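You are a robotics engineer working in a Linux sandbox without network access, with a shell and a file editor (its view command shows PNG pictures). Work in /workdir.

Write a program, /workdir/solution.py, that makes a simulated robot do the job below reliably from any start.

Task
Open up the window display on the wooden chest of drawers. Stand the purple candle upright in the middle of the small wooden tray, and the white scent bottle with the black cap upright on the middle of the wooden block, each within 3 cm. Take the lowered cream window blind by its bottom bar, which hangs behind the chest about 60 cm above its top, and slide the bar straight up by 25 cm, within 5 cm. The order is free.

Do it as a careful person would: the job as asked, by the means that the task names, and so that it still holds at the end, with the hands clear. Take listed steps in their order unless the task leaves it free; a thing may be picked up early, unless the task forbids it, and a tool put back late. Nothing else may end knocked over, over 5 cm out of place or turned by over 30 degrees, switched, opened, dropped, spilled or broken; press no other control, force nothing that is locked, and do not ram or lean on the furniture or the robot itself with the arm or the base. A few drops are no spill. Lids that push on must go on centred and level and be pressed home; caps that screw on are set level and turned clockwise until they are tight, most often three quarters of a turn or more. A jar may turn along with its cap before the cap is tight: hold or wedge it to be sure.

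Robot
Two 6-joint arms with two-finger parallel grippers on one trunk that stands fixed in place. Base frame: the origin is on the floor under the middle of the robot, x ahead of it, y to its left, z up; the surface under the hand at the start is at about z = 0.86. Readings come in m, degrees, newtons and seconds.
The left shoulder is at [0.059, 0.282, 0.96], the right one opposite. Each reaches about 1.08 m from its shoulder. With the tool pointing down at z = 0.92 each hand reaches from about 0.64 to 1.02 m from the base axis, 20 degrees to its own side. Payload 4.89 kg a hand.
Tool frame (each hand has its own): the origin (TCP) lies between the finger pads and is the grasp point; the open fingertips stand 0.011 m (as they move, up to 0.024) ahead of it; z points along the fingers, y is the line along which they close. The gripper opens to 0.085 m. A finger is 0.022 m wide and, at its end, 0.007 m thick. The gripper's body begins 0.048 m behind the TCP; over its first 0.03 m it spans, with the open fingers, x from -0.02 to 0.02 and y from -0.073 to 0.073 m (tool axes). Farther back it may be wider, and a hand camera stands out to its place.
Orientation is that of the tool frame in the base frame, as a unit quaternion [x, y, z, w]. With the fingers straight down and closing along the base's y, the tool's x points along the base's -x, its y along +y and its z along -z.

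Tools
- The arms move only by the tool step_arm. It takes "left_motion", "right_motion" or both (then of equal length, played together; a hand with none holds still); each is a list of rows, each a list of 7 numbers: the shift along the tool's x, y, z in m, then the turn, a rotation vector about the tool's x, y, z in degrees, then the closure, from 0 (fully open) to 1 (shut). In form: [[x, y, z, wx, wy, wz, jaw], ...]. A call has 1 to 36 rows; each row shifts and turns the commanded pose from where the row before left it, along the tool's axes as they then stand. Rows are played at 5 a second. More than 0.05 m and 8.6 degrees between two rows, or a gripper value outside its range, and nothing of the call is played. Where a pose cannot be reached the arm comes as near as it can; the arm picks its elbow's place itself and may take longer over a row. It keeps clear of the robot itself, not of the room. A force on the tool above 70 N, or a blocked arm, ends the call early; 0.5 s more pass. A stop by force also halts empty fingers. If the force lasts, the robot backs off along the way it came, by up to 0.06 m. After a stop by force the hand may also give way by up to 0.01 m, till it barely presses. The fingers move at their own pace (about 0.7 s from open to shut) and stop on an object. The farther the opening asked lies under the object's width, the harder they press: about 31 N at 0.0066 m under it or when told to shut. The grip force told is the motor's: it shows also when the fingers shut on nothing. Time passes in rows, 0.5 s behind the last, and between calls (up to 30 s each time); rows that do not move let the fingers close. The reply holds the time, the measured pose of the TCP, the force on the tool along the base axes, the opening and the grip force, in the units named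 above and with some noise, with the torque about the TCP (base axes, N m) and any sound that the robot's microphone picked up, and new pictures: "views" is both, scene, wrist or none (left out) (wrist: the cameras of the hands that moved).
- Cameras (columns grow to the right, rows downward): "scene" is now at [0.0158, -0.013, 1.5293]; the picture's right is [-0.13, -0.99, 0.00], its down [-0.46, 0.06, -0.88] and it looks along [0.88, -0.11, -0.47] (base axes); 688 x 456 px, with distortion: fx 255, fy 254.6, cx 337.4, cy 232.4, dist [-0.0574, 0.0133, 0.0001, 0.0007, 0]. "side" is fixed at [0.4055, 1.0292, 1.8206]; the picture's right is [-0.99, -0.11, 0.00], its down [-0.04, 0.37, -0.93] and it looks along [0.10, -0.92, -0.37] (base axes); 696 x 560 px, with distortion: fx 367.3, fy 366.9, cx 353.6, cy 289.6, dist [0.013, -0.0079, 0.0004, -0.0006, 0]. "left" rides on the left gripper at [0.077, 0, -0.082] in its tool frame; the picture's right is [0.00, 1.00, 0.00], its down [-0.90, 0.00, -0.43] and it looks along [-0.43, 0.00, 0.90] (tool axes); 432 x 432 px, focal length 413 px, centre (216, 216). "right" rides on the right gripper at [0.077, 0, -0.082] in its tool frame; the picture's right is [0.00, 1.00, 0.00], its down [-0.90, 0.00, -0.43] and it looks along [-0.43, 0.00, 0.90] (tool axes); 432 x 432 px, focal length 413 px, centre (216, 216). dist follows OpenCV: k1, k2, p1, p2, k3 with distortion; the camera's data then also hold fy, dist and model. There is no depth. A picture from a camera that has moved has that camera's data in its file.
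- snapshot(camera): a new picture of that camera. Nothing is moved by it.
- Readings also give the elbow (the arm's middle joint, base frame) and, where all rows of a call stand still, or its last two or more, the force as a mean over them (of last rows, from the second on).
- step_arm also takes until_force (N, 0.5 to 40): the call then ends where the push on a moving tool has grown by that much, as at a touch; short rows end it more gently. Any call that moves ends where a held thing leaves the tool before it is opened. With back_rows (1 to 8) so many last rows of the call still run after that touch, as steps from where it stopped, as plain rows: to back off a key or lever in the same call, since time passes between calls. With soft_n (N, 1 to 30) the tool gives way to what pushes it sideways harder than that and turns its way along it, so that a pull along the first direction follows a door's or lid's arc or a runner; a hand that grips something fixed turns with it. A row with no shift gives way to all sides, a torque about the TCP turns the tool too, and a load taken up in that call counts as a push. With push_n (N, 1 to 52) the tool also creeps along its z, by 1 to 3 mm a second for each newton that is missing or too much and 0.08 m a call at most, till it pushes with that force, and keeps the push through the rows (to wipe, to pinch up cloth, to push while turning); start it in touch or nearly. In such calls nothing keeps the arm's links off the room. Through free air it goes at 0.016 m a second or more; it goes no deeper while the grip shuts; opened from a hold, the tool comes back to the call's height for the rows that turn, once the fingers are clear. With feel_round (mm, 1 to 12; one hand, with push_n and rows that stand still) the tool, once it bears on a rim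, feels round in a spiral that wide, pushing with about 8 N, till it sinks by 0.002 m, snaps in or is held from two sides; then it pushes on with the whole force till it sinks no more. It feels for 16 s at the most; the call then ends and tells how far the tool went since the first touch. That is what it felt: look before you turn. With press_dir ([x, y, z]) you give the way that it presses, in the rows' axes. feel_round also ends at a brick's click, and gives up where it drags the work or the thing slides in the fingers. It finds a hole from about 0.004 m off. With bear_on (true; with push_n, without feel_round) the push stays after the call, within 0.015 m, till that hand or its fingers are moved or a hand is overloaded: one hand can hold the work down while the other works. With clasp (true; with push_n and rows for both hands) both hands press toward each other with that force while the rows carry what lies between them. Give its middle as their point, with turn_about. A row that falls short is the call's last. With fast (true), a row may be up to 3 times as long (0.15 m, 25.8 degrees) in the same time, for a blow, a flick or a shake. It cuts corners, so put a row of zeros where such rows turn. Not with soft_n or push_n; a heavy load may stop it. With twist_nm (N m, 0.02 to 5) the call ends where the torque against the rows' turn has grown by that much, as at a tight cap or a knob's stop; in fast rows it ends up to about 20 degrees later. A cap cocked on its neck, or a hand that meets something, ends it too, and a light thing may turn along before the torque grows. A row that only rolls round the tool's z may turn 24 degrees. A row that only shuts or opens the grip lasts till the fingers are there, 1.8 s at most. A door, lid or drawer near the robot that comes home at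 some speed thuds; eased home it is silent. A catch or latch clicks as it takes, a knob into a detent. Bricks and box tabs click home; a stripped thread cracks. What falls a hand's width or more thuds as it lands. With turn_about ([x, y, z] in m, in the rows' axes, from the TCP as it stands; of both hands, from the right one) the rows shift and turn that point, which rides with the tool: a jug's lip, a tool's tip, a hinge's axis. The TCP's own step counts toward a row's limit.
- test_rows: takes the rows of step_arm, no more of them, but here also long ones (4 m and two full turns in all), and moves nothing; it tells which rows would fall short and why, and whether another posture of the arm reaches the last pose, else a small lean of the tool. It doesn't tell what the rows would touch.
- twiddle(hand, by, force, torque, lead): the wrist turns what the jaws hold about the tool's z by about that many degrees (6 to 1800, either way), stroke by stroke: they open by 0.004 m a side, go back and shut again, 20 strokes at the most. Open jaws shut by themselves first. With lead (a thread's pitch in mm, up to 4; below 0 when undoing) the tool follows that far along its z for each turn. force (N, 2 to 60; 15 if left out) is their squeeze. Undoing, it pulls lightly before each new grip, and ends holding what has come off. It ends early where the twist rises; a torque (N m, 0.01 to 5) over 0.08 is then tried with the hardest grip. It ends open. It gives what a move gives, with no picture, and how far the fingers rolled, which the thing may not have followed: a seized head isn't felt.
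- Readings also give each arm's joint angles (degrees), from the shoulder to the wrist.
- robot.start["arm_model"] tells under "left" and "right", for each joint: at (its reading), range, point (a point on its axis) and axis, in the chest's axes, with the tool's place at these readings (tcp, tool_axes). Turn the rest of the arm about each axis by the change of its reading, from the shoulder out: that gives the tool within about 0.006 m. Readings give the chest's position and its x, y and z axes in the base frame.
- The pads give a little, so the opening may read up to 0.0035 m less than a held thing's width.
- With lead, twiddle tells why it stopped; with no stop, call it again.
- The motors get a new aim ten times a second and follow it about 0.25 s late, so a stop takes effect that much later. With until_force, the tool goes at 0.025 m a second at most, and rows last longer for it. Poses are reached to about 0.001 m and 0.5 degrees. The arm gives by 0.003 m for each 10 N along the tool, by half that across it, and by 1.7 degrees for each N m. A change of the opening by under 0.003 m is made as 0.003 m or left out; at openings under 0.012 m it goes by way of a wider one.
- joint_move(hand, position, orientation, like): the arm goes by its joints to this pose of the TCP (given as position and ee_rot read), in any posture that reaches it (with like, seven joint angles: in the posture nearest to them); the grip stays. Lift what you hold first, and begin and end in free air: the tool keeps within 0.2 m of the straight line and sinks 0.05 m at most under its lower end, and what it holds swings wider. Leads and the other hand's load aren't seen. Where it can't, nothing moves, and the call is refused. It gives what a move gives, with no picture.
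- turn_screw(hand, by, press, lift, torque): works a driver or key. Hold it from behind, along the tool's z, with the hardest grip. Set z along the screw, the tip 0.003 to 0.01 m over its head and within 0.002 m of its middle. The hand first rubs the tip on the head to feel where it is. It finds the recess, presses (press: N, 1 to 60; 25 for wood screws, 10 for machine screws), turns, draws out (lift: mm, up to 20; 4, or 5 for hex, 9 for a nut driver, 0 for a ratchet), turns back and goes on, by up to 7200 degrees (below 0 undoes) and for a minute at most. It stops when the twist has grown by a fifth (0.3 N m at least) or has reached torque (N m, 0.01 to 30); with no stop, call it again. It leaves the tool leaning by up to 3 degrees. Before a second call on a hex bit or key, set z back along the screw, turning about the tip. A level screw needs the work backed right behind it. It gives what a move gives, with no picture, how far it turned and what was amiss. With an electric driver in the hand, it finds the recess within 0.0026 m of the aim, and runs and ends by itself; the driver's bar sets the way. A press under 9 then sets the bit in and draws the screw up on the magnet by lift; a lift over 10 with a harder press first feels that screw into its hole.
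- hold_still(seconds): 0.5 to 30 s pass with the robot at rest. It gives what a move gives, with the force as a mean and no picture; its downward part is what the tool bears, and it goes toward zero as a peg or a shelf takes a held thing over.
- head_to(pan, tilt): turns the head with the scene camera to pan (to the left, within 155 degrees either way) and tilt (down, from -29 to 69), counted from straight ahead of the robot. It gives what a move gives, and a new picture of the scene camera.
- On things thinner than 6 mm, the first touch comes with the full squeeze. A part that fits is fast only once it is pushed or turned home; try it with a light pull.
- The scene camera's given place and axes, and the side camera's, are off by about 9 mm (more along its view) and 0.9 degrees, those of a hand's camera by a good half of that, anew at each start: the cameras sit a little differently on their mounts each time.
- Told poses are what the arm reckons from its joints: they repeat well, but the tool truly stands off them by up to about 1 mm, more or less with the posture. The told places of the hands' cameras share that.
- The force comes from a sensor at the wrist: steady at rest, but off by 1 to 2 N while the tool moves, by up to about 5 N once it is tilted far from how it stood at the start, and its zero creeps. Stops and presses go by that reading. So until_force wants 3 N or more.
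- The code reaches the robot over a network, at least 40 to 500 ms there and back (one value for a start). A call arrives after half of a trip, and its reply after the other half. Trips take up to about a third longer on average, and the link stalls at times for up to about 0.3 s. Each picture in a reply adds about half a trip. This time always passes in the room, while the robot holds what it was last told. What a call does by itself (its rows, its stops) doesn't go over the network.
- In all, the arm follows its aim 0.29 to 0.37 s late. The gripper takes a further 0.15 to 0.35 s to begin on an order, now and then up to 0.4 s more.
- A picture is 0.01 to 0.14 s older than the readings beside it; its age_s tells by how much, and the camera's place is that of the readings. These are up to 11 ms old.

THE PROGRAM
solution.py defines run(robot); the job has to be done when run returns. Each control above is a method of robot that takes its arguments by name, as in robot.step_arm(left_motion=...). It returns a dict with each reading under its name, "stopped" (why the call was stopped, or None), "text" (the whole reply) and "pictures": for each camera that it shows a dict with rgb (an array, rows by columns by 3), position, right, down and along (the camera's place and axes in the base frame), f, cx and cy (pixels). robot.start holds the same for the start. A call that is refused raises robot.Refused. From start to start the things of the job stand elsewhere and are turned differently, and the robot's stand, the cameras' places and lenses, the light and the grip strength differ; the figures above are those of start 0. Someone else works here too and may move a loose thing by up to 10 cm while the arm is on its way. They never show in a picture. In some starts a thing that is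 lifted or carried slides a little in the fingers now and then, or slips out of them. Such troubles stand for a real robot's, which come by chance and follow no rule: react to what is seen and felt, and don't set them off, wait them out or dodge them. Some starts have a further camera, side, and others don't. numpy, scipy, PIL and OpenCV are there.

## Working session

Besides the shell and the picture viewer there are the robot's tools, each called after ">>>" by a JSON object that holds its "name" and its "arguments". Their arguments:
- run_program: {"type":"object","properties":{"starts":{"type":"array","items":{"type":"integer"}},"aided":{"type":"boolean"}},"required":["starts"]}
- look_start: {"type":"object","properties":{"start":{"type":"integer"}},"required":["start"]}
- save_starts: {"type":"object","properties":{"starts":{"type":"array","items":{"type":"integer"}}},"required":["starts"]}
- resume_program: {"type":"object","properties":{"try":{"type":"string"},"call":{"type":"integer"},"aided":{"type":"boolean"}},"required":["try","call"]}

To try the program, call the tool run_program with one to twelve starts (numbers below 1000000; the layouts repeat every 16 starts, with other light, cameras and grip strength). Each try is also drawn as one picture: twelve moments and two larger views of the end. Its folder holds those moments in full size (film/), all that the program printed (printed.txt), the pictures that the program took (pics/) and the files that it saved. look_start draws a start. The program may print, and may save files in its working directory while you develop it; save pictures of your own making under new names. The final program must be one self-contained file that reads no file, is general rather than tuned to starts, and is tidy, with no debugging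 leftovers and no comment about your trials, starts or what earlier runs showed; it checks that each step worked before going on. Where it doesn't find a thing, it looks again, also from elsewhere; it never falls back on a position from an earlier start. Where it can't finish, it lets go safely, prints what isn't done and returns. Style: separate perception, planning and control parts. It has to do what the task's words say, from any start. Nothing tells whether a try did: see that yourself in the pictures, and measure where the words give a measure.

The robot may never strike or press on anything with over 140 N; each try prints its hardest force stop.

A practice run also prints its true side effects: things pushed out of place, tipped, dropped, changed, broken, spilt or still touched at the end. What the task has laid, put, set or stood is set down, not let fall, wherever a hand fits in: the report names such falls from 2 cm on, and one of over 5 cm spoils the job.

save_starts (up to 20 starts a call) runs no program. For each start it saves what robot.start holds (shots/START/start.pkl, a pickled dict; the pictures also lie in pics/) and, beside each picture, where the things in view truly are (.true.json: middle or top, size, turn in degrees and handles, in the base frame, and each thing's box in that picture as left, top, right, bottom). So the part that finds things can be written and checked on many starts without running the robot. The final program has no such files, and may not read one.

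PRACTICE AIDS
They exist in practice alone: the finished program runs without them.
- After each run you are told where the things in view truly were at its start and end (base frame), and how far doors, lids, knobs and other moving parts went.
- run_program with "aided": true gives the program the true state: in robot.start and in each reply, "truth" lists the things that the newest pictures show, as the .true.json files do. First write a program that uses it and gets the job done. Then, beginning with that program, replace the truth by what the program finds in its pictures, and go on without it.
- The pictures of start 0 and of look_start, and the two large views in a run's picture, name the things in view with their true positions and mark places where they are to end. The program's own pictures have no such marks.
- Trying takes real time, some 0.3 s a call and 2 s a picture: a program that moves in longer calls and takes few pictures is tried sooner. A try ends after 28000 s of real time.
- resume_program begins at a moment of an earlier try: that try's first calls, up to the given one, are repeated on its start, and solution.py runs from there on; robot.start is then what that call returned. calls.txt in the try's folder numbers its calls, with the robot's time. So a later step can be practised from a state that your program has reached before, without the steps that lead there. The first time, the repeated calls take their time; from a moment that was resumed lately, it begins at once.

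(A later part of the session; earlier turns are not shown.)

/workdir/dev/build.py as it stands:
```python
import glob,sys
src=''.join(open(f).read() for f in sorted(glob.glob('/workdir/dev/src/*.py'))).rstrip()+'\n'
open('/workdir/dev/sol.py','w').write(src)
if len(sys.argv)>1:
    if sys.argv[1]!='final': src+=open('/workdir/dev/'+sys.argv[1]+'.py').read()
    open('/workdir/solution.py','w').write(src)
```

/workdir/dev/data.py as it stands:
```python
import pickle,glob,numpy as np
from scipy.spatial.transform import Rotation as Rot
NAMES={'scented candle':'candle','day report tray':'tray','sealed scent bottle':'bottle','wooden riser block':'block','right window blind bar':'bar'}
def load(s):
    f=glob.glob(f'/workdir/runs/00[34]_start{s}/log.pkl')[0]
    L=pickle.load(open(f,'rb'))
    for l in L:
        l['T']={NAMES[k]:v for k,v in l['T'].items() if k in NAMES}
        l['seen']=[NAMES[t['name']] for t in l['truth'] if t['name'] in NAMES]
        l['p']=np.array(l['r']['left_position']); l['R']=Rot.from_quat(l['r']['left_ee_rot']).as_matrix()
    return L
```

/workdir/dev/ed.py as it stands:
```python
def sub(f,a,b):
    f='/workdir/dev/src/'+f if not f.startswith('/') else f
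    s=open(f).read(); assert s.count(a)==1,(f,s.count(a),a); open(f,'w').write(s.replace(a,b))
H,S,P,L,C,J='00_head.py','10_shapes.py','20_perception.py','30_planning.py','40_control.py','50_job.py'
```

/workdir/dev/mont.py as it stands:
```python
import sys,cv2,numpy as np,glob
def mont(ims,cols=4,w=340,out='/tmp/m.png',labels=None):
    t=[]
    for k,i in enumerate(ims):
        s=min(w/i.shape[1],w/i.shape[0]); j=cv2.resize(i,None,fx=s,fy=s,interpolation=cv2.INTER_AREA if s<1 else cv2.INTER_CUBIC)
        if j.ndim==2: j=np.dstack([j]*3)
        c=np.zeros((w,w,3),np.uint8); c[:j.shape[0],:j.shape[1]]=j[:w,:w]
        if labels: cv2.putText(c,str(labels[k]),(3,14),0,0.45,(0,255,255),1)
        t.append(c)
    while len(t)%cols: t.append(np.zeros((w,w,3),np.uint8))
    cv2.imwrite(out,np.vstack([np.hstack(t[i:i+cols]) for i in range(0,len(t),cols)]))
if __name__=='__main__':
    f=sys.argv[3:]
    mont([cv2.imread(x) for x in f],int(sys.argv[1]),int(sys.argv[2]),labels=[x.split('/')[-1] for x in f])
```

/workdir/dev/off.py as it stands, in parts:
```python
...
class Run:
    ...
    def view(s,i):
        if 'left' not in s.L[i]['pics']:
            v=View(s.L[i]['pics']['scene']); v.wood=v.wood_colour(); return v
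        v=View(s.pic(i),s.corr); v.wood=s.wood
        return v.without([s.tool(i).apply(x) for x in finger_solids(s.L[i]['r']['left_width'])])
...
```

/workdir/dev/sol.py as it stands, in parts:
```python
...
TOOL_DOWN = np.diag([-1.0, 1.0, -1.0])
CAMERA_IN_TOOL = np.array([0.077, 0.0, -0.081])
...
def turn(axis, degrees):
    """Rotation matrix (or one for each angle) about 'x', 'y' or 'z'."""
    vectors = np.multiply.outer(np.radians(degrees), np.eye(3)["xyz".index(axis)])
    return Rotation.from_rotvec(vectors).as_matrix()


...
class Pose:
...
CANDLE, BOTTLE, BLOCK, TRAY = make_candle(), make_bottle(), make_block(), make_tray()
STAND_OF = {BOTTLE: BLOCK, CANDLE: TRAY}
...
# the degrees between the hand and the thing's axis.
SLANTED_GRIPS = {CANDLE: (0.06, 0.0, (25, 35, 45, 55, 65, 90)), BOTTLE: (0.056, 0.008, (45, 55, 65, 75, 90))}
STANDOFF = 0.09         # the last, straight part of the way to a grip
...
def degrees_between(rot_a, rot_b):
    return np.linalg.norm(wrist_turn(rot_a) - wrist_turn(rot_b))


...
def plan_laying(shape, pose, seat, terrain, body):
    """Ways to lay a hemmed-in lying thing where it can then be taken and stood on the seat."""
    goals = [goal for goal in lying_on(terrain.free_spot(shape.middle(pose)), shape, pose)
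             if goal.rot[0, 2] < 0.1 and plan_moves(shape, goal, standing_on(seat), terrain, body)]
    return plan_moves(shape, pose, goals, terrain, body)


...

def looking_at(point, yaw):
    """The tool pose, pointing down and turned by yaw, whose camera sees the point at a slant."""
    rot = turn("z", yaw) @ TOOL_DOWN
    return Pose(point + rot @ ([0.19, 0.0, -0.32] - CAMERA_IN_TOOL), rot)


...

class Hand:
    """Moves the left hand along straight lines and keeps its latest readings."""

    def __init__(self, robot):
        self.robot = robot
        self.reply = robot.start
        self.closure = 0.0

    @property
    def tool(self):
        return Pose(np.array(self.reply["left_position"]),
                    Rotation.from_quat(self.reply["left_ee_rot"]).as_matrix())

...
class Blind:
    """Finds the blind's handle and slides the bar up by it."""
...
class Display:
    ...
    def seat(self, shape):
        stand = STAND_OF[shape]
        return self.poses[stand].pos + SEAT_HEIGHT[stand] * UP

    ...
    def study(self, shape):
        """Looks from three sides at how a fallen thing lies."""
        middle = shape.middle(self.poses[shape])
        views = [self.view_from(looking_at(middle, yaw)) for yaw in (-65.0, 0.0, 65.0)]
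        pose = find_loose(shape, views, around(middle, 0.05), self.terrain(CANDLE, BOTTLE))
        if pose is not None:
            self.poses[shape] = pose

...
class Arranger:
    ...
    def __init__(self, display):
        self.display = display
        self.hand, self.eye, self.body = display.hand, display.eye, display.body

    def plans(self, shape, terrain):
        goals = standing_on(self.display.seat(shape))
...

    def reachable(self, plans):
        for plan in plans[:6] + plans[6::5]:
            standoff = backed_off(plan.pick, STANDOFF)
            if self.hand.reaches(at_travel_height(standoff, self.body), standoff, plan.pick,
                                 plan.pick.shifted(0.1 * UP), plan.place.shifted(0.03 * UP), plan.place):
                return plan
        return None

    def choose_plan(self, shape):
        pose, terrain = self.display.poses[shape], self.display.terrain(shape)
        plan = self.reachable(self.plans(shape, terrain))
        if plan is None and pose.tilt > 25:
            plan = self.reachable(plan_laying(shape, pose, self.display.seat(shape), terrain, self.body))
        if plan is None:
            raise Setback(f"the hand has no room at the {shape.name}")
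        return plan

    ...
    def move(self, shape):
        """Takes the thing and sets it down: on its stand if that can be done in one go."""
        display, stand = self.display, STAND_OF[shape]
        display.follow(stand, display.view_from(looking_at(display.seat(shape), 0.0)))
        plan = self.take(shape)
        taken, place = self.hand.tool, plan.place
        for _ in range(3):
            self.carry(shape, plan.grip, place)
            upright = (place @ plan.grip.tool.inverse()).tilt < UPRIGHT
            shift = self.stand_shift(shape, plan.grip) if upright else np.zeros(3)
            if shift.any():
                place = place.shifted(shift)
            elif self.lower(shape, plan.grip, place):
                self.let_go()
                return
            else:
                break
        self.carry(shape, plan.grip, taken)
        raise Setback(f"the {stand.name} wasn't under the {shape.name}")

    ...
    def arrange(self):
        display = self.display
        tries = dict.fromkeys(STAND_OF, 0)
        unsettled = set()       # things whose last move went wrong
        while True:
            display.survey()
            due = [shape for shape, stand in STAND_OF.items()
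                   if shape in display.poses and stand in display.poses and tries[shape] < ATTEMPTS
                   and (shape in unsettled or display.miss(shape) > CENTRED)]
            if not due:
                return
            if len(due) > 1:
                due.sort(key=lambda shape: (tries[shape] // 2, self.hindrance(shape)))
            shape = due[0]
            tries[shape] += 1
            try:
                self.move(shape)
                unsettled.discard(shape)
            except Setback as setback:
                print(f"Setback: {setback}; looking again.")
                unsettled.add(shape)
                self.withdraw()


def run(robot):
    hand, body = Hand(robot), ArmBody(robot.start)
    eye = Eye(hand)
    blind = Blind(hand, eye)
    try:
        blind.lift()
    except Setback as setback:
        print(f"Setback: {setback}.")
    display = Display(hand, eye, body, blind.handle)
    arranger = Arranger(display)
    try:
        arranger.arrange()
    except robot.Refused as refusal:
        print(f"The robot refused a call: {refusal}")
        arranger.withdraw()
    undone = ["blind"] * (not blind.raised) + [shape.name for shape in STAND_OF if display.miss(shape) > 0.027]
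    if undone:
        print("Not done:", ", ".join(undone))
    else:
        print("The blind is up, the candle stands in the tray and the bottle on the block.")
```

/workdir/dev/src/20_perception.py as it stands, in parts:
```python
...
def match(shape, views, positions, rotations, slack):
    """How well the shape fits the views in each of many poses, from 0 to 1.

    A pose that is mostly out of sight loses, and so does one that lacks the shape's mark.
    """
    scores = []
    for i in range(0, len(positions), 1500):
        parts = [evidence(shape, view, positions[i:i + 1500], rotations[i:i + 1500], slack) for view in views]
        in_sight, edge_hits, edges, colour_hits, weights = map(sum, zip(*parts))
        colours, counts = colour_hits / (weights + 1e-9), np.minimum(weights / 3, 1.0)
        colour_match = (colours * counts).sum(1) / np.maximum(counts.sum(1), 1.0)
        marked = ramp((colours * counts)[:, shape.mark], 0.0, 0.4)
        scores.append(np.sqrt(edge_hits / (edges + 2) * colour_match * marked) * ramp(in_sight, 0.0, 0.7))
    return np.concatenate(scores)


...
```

```bash
cd /workdir; for s in 16 18 20; do echo == $s; grep -n -B2 "stopped in row" runs/007_start$s/trace.txt | grep -vE "scores|follow|^--" | sed -E "s/ step_arm//; s/, /,/g" | cut -c1-200 | grep -B2 -E "force|block" | head -24; done; cat runs/007_start18/printed.txt runs/007_start20/printed.txt
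```

```text
== 16
185-92 268.6 [0.4708,-0.1076,1.2238] F [-0.2,-0.2,0.1] w 0.0851 0.0 q [40,26,0,46,72,90,40] 
186-93 PIC 31 ['left'] [('candle',[0.637,0.228,0.902],90),('bottle',[0.491,0.122,0.887],90)]
187:94 272.4 [0.5094,-0.1702,1.2344] F [5.4,-2.1,1.8] w 0.0832 7.3 q [42,40,0,21,64,90,83] stopped in row 9 (left hand): the force on the tool passed its limit a
218-110 321.4 [0.6522,0.2219,0.9036] F [-0.1,0.5,-0.1] w 0.0759 26.7 q [6,22,0,101,128,89,-17] 
219-111 327.5 [0.4743,0.0875,0.9276] F [6.5,5.2,14.9] w 0.0759 26.7 q [24,11,0,110,121,90,-66] 
220:112 328.7 [0.4734,0.0869,0.9277] F [0.6,0.2,-1.1] w 0.0759 27.1 q [24,11,0,110,121,90,-66] stopped in row 3 (left hand): the force on the tool changed by as much
221:113 329.9 [0.4722,0.0868,0.9281] F [-0.1,-0.2,-2.5] w 0.0759 27.0 q [24,11,0,110,121,90,-66] stopped in row 2 (left hand): the force on the tool changed by as much
== 18
118-  find_again tray -> None (0.3s)
119-  stand_shift candle -> [0. 0. 0.] (0.4s)
120:62 144.6 [0.6901,0.3277,0.9253] F [-0.3,-0.1,-2.4] w 0.0741 29.1 q [-4,24,0,93,118,90,-4] stopped in row 7 (left hand): the force on the tool changed by as much
== 20
172-84 222.0 [0.4607,-0.1066,1.223] F [0.7,-0.3,0.2] w 0.0851 0.1 q [41,24,0,48,72,90,41] 
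173-85 PIC 28 ['left'] [('candle',[0.423,0.307,0.898],90),('bottle',[0.445,0.151,0.887],90)]
174:86 225.3 [0.4896,-0.1701,1.2413] F [-8.3,15.2,-4.8] w 0.0818 0.0 q [44,35,0,30,70,91,83] stopped in row 9 (left hand): the force on the tool passed its limit a
235-121 308.7 [0.459,-0.1072,1.2222] F [0.1,0.1,0.1] w 0.0851 0.0 q [41,24,0,49,73,90,41] 
236-122 PIC 38 ['left'] [('candle',[0.423,0.307,0.898],90),('bottle',[0.445,0.151,0.887],90)]
237:123 312.2 [0.5019,-0.1873,1.2371] F [-3.5,2.7,-1.7] w 0.0845 0.1 q [44,40,0,23,68,91,91] stopped in row 10 (left hand): the force on the tool passed its limit 
835-423 1215.4 [0.4588,0.1465,0.8886] F [-2.3,0.1,4.2] w 0.0696 21.5 q [15,9,0,145,189,83,-3] 
836-PRINT Setback: the fingers didn't close on the bottle; looking again.
837:424 1216.1 [0.459,0.1466,0.8888] F [-1.0,1.3,2.5] w 0.0693 21.3 q [15,8,0,145,189,83,-3] stopped in row 1 (left hand): the force on the tool changed by as much
Setback: injected drop; looking again.
Setback: injected drop; looking again.
Setback: the fingers didn't close on the bottle; looking again.
Setback: the hand has no room at the bottle; looking again.
Setback: the fingers didn't close on the bottle; looking again.
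Setback: the bottle isn't where it was; looking again.
Setback: the bottle isn't where it was; looking again.
Setback: the bottle isn't where it was; looking again.
Setback: the hand has no room at the bottle; looking again.
Not done: bottle
Setback: injected drop; looking again.
Setback: the candle isn't where it was; looking again.
Setback: injected drop; looking again.
Setback: the bottle isn't where it was; looking again.
Setback: the candle isn't where it was; looking again.
Setback: the candle isn't where it was; looking again.
Setback: the bottle isn't where it was; looking again.
Setback: the bottle isn't where it was; looking again.
Setback: the candle isn't where it was; looking again.
Setback: the candle isn't where it was; looking again.
Setback: the bottle isn't where it was; looking again.
Setback: the bottle isn't where it was; looking again.
Setback: the candle isn't where it was; looking again.
Setback: the candle isn't where it was; looking again.
Setback: the hand has no room at the bottle; looking again.
Setback: the fingers didn't close on the bottle; looking again.
Not done: bottle, candle
```

```bash
cd /workdir; grep -n -B16 "didn't close" runs/007_start18/trace.txt | grep -vE "scores|follow|^--" | sed -E "s/ step_arm//; s/, /,/g" | cut -c1-220 | head -32; grep -n -B14 "didn't close" runs/007_start20/trace.txt | grep -vE "scores|follow|^--" | sed -E "s/ step_arm//; s/, /,/g" | cut -c1-220 | head -12
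```

```text
194-97 228.9 [0.4439,0.095,1.1474] F [0.3,0.3,0.1] w 0.0853 0.0 q [42,-5,0,110,126,130,59] 
195-98 230.1 [0.4439,0.095,1.1474] F [0.4,0.0,0.1] w 0.0792 0.2 q [42,-5,0,110,126,130,59] 
196-99 232.8 [0.4444,0.0954,0.9558] F [0.0,0.0,0.5] w 0.0792 0.1 q [43,10,0,127,159,130,59] 
197-100 PIC 31 ['left'] [('candle',[0.687,0.329,0.906],0),('bottle',[0.499,0.12,0.887],90)]
199-  find_again bottle -> P([0.5623 0.1467 0.8846] yaw -140 tilt 89 az -157) (0.3s)
201-  choose_plan bottle -> Plan(w 0.055 pick P([0.5057 0.1223 0.8909] yaw -157 tilt 136 az 23) place P([0.6737 0.1417 1.0117] yaw -100 tilt 135 az -100) cost 0.0191) (0.2s)
202-102 235.2 [0.4477,0.0976,0.9554] F [0.5,-0.1,0.6] w 0.0792 0.0 q [42,10,0,127,160,129,57] 
203-103 PIC 32 ['left'] [('candle',[0.687,0.329,0.906],0),('bottle',[0.499,0.12,0.887],90)]
205-  find_again bottle -> P([0.5622 0.1463 0.8846] yaw -140 tilt 89 az -157) (0.3s)
207-104 237.4 [0.4536,0.101,0.9484] F [0.7,-0.1,0.3] w 0.0792 0.1 q [41,11,0,128,162,129,56] 
208-105 241.3 [0.5054,0.1218,0.8903] F [0.0,0.3,0.9] w 0.0792 0.1 q [35,22,0,128,177,126,48] 
209-106 242.7 [0.5054,0.1217,0.8904] F [0.6,-0.4,1.6] w 0.0676 26.6 q [35,22,0,128,178,126,48] 
210:PRINT Setback: the fingers didn't close on the bottle; looking again.
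270-133 329.9 [0.5592,0.1364,1.1892] F [-0.1,0.2,-0.8] w 0.0853 0.0 q [16,9,0,73,82,90,16] 
271-134 PIC 44 ['left'] [('candle',[0.687,0.329,0.906],0),('bottle',[0.499,0.12,0.887],90)]
273-  find_again block -> P([0.6734 0.1352 0.86  ] yaw 94 tilt 0 az 0) (0.4s)
275-  choose_plan bottle -> Plan(w 0.055 pick P([0.5017 0.1204 0.8906] yaw -157 tilt 136 az 25) place P([0.6744 0.1408 1.0117] yaw -100 tilt 135 az -100) cost 0.0190) (0.2s)
276-136 333.8 [0.4456,0.0949,1.1463] F [0.6,0.4,0.2] w 0.0853 0.0 q [43,-4,0,109,125,130,59] 
277-137 334.9 [0.4456,0.0948,1.1463] F [0.4,0.3,0.0] w 0.0792 0.0 q [43,-4,0,109,125,130,59] 
278-138 337.7 [0.4446,0.0937,0.9553] F [0.1,0.4,0.3] w 0.0792 0.1 q [43,10,0,126,156,130,59] 
279-139 PIC 45 ['left'] [('candle',[0.687,0.329,0.906],0),('bottle',[0.499,0.12,0.887],90)]
281-  find_again bottle -> P([0.5606 0.1461 0.8836] yaw 170 tilt 89 az -156) (0.4s)
283-140 340.0 [0.4541,0.0989,0.9483] F [0.3,0.2,0.1] w 0.0792 0.0 q [41,11,0,127,160,129,57] 
284-141 343.9 [0.5037,0.121,0.8907] F [-0.7,0.3,0.6] w 0.0792 0.0 q [35,21,0,127,174,126,50] 
285-142 345.2 [0.5038,0.121,0.8909] F [0.9,0.9,1.4] w 0.0652 27.4 q [35,22,0,127,174,127,50] 
286:PRINT Setback: the fingers didn't close on the bottle; looking again.
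822-416 1204.6 [0.4017,0.1732,0.9592] F [-1.2,0.8,2.5] w 0.0792 0.0 q [12,-16,0,150,168,81,-7] 
823-417 PIC 153 ['left'] [('candle',[0.423,0.307,0.898],90),('bottle',[0.445,0.151,0.887],90)]
825-  find_again bottle -> P([0.515  0.1266 0.8803] yaw -99 tilt 91 az 161) (0.3s)
827-  choose_plan bottle -> Plan(w 0.055 pick P([0.458  0.1472 0.8862] yaw 163 tilt 144 az -24) place P([0.6439 0.1028 1.0106] yaw 90 tilt 125 az 90) cost 0.0200) (0.2s)
828-419 1207.2 [0.4095,0.1686,0.9593] F [-1.4,1.0,2.1] w 0.0792 0.0 q [14,-14,0,148,169,84,-3] 
829-420 PIC 154 ['left'] [('candle',[0.423,0.307,0.898],90),('bottle',[0.445,0.151,0.887],90)]
831-  find_again bottle -> P([0.5162 0.1257 0.8803] yaw -100 tilt 91 az 159) (0.3s)
833-421 1209.5 [0.4178,0.1683,0.9514] F [-1.3,0.9,1.9] w 0.0792 0.1 q [14,-11,0,148,172,84,-4] 
834-422 1213.5 [0.4592,0.1467,0.8864] F [-2.0,0.8,3.1] w 0.0792 0.1 q [15,9,0,145,190,84,-3] 
835-423 1215.4 [0.4588,0.1465,0.8886] F [-2.3,0.1,4.2] w 0.0696 21.5 q [15,9,0,145,189,83,-3] 
836:PRINT Setback: the fingers didn't close on the bottle; looking again.
```

```bash
cd /workdir; for s in 17 19 21; do grep -n -A8 "choose_plan bottle" runs/007_start$s/trace.txt | grep -E "choose_plan|w 0.0[56]" | sed -E "s/ step_arm//; s/, /,/g" | cut -c1-200 | tail -3; done; cat > /tmp/a.py <<'E'
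import sys; sys.path.insert(0,'/workdir/dev')
from off import *
R=Run('007_start18'); ims=[R.view(i).rgb[...,::-1] for i in (31,32,45)]
R=Run('007_start20'); ims+=[R.view(i).rgb[...,::-1] for i in (154,)]
mont(ims,4,432)
E
python3 /tmp/a.py
```

```text
94:  choose_plan bottle -> Plan(w 0.055 pick P([0.3885 0.27   0.947 ] yaw 172 tilt 180 az 0) place P([0.4387 0.0829 1.037 ] yaw 180 tilt 180 az 0) cost 0.0057) (0.2s)
156:  choose_plan bottle -> Plan(w 0.055 pick P([0.4402 0.2328 0.897 ] yaw -94 tilt 134 az -90) place P([0.433  0.0809 1.0117] yaw -170 tilt 135 az 10) cost 0.0196) (0.1s)
44:  choose_plan bottle -> Plan(w 0.055 pick P([0.4835 0.2865 0.947 ] yaw 169 tilt 180 az 0) place P([0.5332 0.1248 1.037 ] yaw 180 tilt 180 az 0) cost 0.0059) (0.2s)
156:  choose_plan bottle -> Plan(w 0.055 pick P([0.4719 0.2651 0.8941] yaw -60 tilt 135 az -67) place P([0.5273 0.1247 1.0117] yaw -170 tilt 135 az 10) cost 0.0254) (0.2s)
133:  choose_plan bottle -> Plan(w 0.055 pick P([0.464  0.0608 0.947 ] yaw 140 tilt 180 az 0) place P([0.6443 0.0725 1.037 ] yaw 180 tilt 180 az 0) cost 0.0072) (0.2s)
195:  choose_plan bottle -> Plan(w 0.055 pick P([0.5054 0.0557 0.8947] yaw -179 tilt 157 az 5) place P([0.6454 0.0798 1.0081] yaw -90 tilt 105 az -90) cost 0.0604) (0.0s)
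```

View /tmp/m.png

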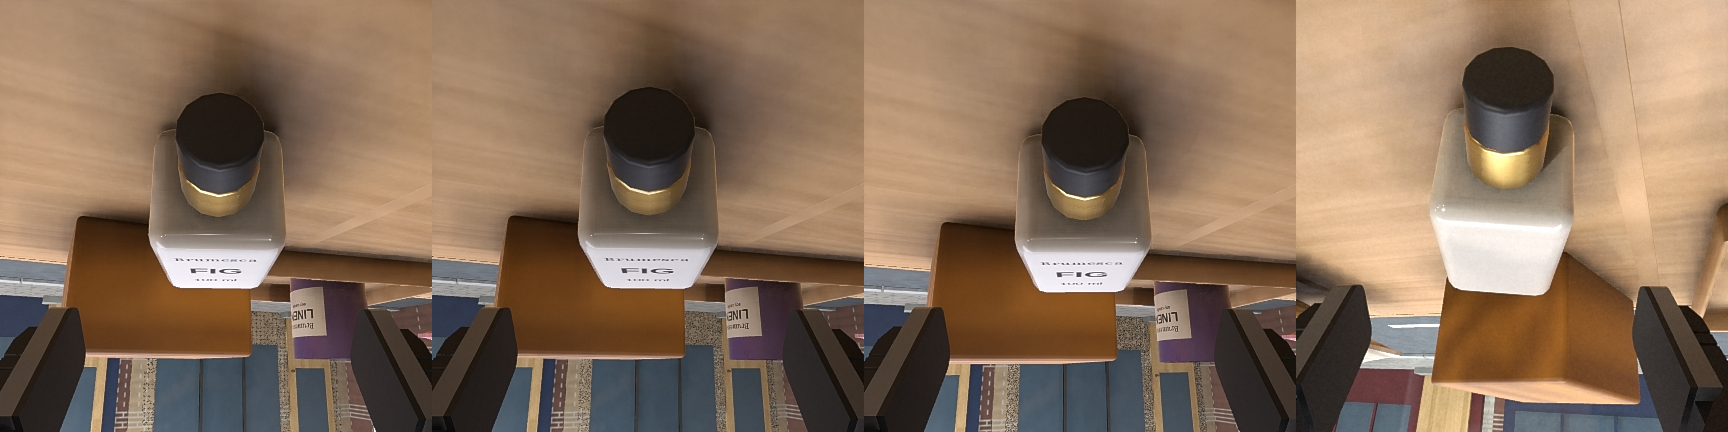

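```bash
cd /workdir; cat > /tmp/e.py <<'E'
import sys,re; sys.path.insert(0,'/workdir/dev')
from ed import *
sub(P,'''        in_sight, edge_hits, edges, colour_hits, weights = map(sum, zip(*parts))
''','''        in_sight = np.max([part[0] for part in parts], axis=0)
        edge_hits, edges, colour_hits, weights = map(sum, zip(*[part[1:] for part in parts]))
''')
sub(L,'''SLANTED_GRIPS = {CANDLE: (0.06, 0.0, (25, 35, 45, 55, 65, 90)), BOTTLE: (0.056, 0.008, (45, 55, 65, 75, 90))}''',
'''SLANTED_GRIPS = {CANDLE: (0.066, 0.003, (25, 35, 45, 55, 65, 90)),
                 BOTTLE: (0.067, 0.009, (45, 55, 65, 75, 90))}''')
E
python3 /tmp/e.py; python3 dev/build.py; time python3 dev/ev3.py '007_start1[67]' | cut -c1-150;  python3 dev/ev3.py '006*' all | cut -c1-150
```

```text
007_start16 #10 candle e [1 3 1] tilt 88/90 az -24 s0.63 | bottle e [1 2 0] tilt 0/0 az 0 s0.63 | block 4 | tray 4 11s
      study #12 candle e [0 0 1] tilt 89/90 az -24 s0.61 flipped 0.49
007_start16 #18 candle e [0 4 1] tilt 90/90 az -24 s0.63 | bottle e [-1  3 15] tilt 118/90 az 166 !!! s0.59 | block 4 | tray 4 15s
007_start16 #38 candle e [2 1 3] tilt 86/90 az -91 s0.65 | bottle e [-2  4 14] tilt 107/90 az 86 !!! s0.60 | block 4 | tray 3 14s
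      study #40 candle e [0 1 1] tilt 90/90 az -89 s0.64 flipped 0.39
      study #40 bottle e [-2  1  2] tilt 89/90 az 91 s0.55 flipped 0.22
      study #43 candle e [-1  1  1] tilt 91/90 az -89 s0.64 flipped 0.36
007_start17 #10 candle e [ 6  1 -4] tilt 90/90 az -2 s0.63 | bottle e [2 0 0] tilt 0/0 az 0 s0.64 | block 3 | tray 4 11s
      study #12 candle e [1 0 2] tilt 90/90 az -2 s0.60 flipped 0.56
007_start17 #18 candle e [ 6  0 -4] tilt 90/90 az -2 s0.63 | bottle e [ 3 -1 10] tilt 96/90 az 91 s0.64 | block 4 | tray 4 15s
      study #20 bottle e [2 0 4] tilt 89/90 az 91 s0.56 flipped 0.18
      study #23 candle e [1 0 1] tilt 91/90 az -2 s0.61 flipped 0.55
007_start17 #29 candle e [ 6  0 -4] tilt 90/90 az -1 s0.65 | bottle e [ 3 -1  0] tilt 0/0 az 0 s0.64 | block 3 | tray 3 11s
      study #31 candle e [0 1 1] tilt 92/90 az -1 s0.59 flipped 0.55
007_start17 #36 candle e [ 1 -2  3] tilt 86/90 az -92 s0.61 | bottle e [ 2 -2  0] tilt 0/0 az 0 s0.64 | block 3 | tray 1 11s
      study #38 candle e [1 0 3] tilt 91/90 az -89 s0.68 flipped 0.38
006_start0 #5 candle e [-4 -4  1] tilt 0/0 az 0 s0.64 | bottle e [-4 -3  0] tilt 0/0 az 0 s0.62 | block 6 | tray 9 6s
006_start0 #10 candle e [-7 -5  1] tilt 0/0 az 0 s0.62 | bottle e [-4 -4  0] tilt 0/0 az 0 s0.62 | block 6 | tray 10 6s
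006_start0 #16 candle e [-4 -3 -3] tilt 0/0 az 0 s0.72 | bottle e [-4 -3  0] tilt 0/0 az 0 s0.62 | block 6 | tray 8 6s
006_start0 #22 candle e [-4 -4 -3] tilt 0/0 az 0 s0.72 | bottle e [-4 -4  0] tilt 0/0 az 0 s0.63 | block 5 | tray 9 6s
006_start10 #5 candle e [-2  0  1] tilt 0/0 az 0 s0.73 | bottle e [-2 -2  0] tilt 0/0 az 0 s0.59 | block 3 | tray 5 6s
006_start10 #11 candle e [-2 -1 -3] tilt 0/0 az 0 s0.68 | bottle e [-2 -2  0] tilt 0/0 az 0 s0.59 | block 4 | tray 3 6s
006_start10 #17 candle e [-1 -1 -3] tilt 0/0 az 0 s0.67 | bottle e [-1 -1  0] tilt 0/0 az 0 s0.64 | block 4 | tray 5 6s
006_start14 #5 candle e [2 0 1] tilt 0/0 az 0 s0.71 | bottle e [ 2 -1  0] tilt 0/0 az 0 s0.61 | block 4 | tray 2 6s
006_start14 #11 candle e [ 4  0 -3] tilt 0/0 az 0 s0.70 | bottle e [ 2 -1  0] tilt 0/0 az 0 s0.62 | block 3 | tray 3 6s
006_start14 #17 candle e [ 4 -1 -3] tilt 0/0 az 0 s0.70 | bottle e [ 5 -2  0] tilt 0/0 az 0 s0.67 | block 4 | tray 3 6s
006_start15 #5 candle e [0 4 1] tilt 0/0 az 0 s0.68 | bottle e [2 2 0] tilt 0/0 az 0 s0.66 | block 4 | tray 5 6s
006_start15 #11 candle e [ 5  5 -3] tilt 0/0 az 0 s0.72 | bottle e [1 2 0] tilt 0/0 az 0 s0.66 | block 5 | tray 5 6s
006_start15 #17 candle e [ 6  5 -3] tilt 0/0 az 0 s0.72 | bottle e [3 3 0] tilt 0/0 az 0 s0.68 | block 5 | tray 5 6s
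006_start3 #5 candle e [4 1 1] tilt 0/0 az 0 s0.73 | bottle e [4 1 0] tilt 0/0 az 0 s0.61 | block 5 | tray 5 6s
006_start3 #11 candle e [3 1 1] tilt 0/0 az 0 s0.73 | bottle e [ 4 -1  0] tilt 0/0 az 0 s0.64 | block 5 | tray 5 6s
006_start3 #17 candle e [ 7  0 -3] tilt 0/0 az 0 s0.67 | bottle e [ 4 -2  0] tilt 0/0 az 0 s0.64 | block 5 | tray 3 6s
006_start7 #5 candle e [2 1 1] tilt 0/0 az 0 s0.72 | bottle e [3 1 0] tilt 0/0 az 0 s0.63 | block 4 | tray 2 6s
006_start7 #11 candle e [ 3  2 -3] tilt 0/0 az 0 s0.64 | bottle e [4 1 0] tilt 0/0 az 0 s0.63 | block 5 | tray 2 6s
006_start7 #17 candle e [ 3  2 -3] tilt 0/0 az 0 s0.65 | bottle e [5 1 0] tilt 0/0 az 0 s0.64 | block 4 | tray 2 6s
real	1m21.393s
user	2m24.507s
sys	0m1.697s
```

```bash
cd /workdir; cat > /tmp/e.py <<'E'
import sys,re; sys.path.insert(0,'/workdir/dev')
from ed import *
sub(L,'''def looking_at(point, yaw):
    """The tool pose, pointing down and turned by yaw, whose camera sees the point at a slant."""
    rot = turn("z", yaw) @ TOOL_DOWN
    return Pose(point + rot @ ([0.19, 0.0, -0.32] - CAMERA_IN_TOOL), rot)''','''def looking_at(point, yaw, back):
    """The tool pose, pointing down and turned by yaw, whose camera sees the point from so far back."""
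    rot = turn("z", yaw) @ TOOL_DOWN
    return Pose(point + rot @ ([back, 0.0, -0.32] - CAMERA_IN_TOOL), rot)''')
sub(J,'looking_at(middle, yaw))','looking_at(middle, yaw, 0.24))')
sub(J,'looking_at(display.seat(shape), 0.0)','looking_at(display.seat(shape), 0.0, 0.19)')
sub(C,'''class Hand:
''','''def park_right_hand(robot):
    """Takes the right hand, which has no part in the job, out of the left one's way."""
    rot = Rotation.from_quat(robot.start["right_ee_rot"]).as_matrix()
    row = [*map(float, np.array([-0.08, -0.24, 0.04]) @ rot / 8), 0.0, 0.0, 0.0, 0.0]
    robot.step_arm(right_motion=[row] * 8, until_force=15.0)


class Hand:
''')
sub(J,'''        self.hand, self.eye, self.body = display.hand, display.eye, display.body
''','''        self.hand, self.eye, self.body = display.hand, display.eye, display.body
        self.setbacks = {shape: [] for shape in STAND_OF}       # how the hand was turned at each
''')
sub(J,'''    def reachable(self, plans):
        for plan in''','''    def pick_one(self, shape, plans):
        """The best plan that the arm can follow; a way of taking that went wrong is tried later."""
        plans = sorted(plans, key=lambda plan: plan.cost + 0.01 * sum(
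            degrees_between(plan.pick.rot, rot) < 8 for rot in self.setbacks[shape]))
        for plan in''')
sub(J,'plan = self.reachable(self.plans(shape, terrain))','plan = self.pick_one(shape, self.plans(shape, terrain))')
sub(J,'plan = self.reachable(plan_laying(','plan = self.pick_one(shape, plan_laying(')
sub(J,'''                unsettled.add(shape)
''','''                unsettled.add(shape)
                self.setbacks[shape].append(self.hand.tool.rot)
''')
sub(J,'''    blind = Blind(hand, eye)
''','''    blind = Blind(hand, eye)
    park_right_hand(robot)
''')
sub(C,', until_force=15.0)',')')
E
python3 /tmp/e.py; python3 dev/build.py log
```

```text
(no output)
```

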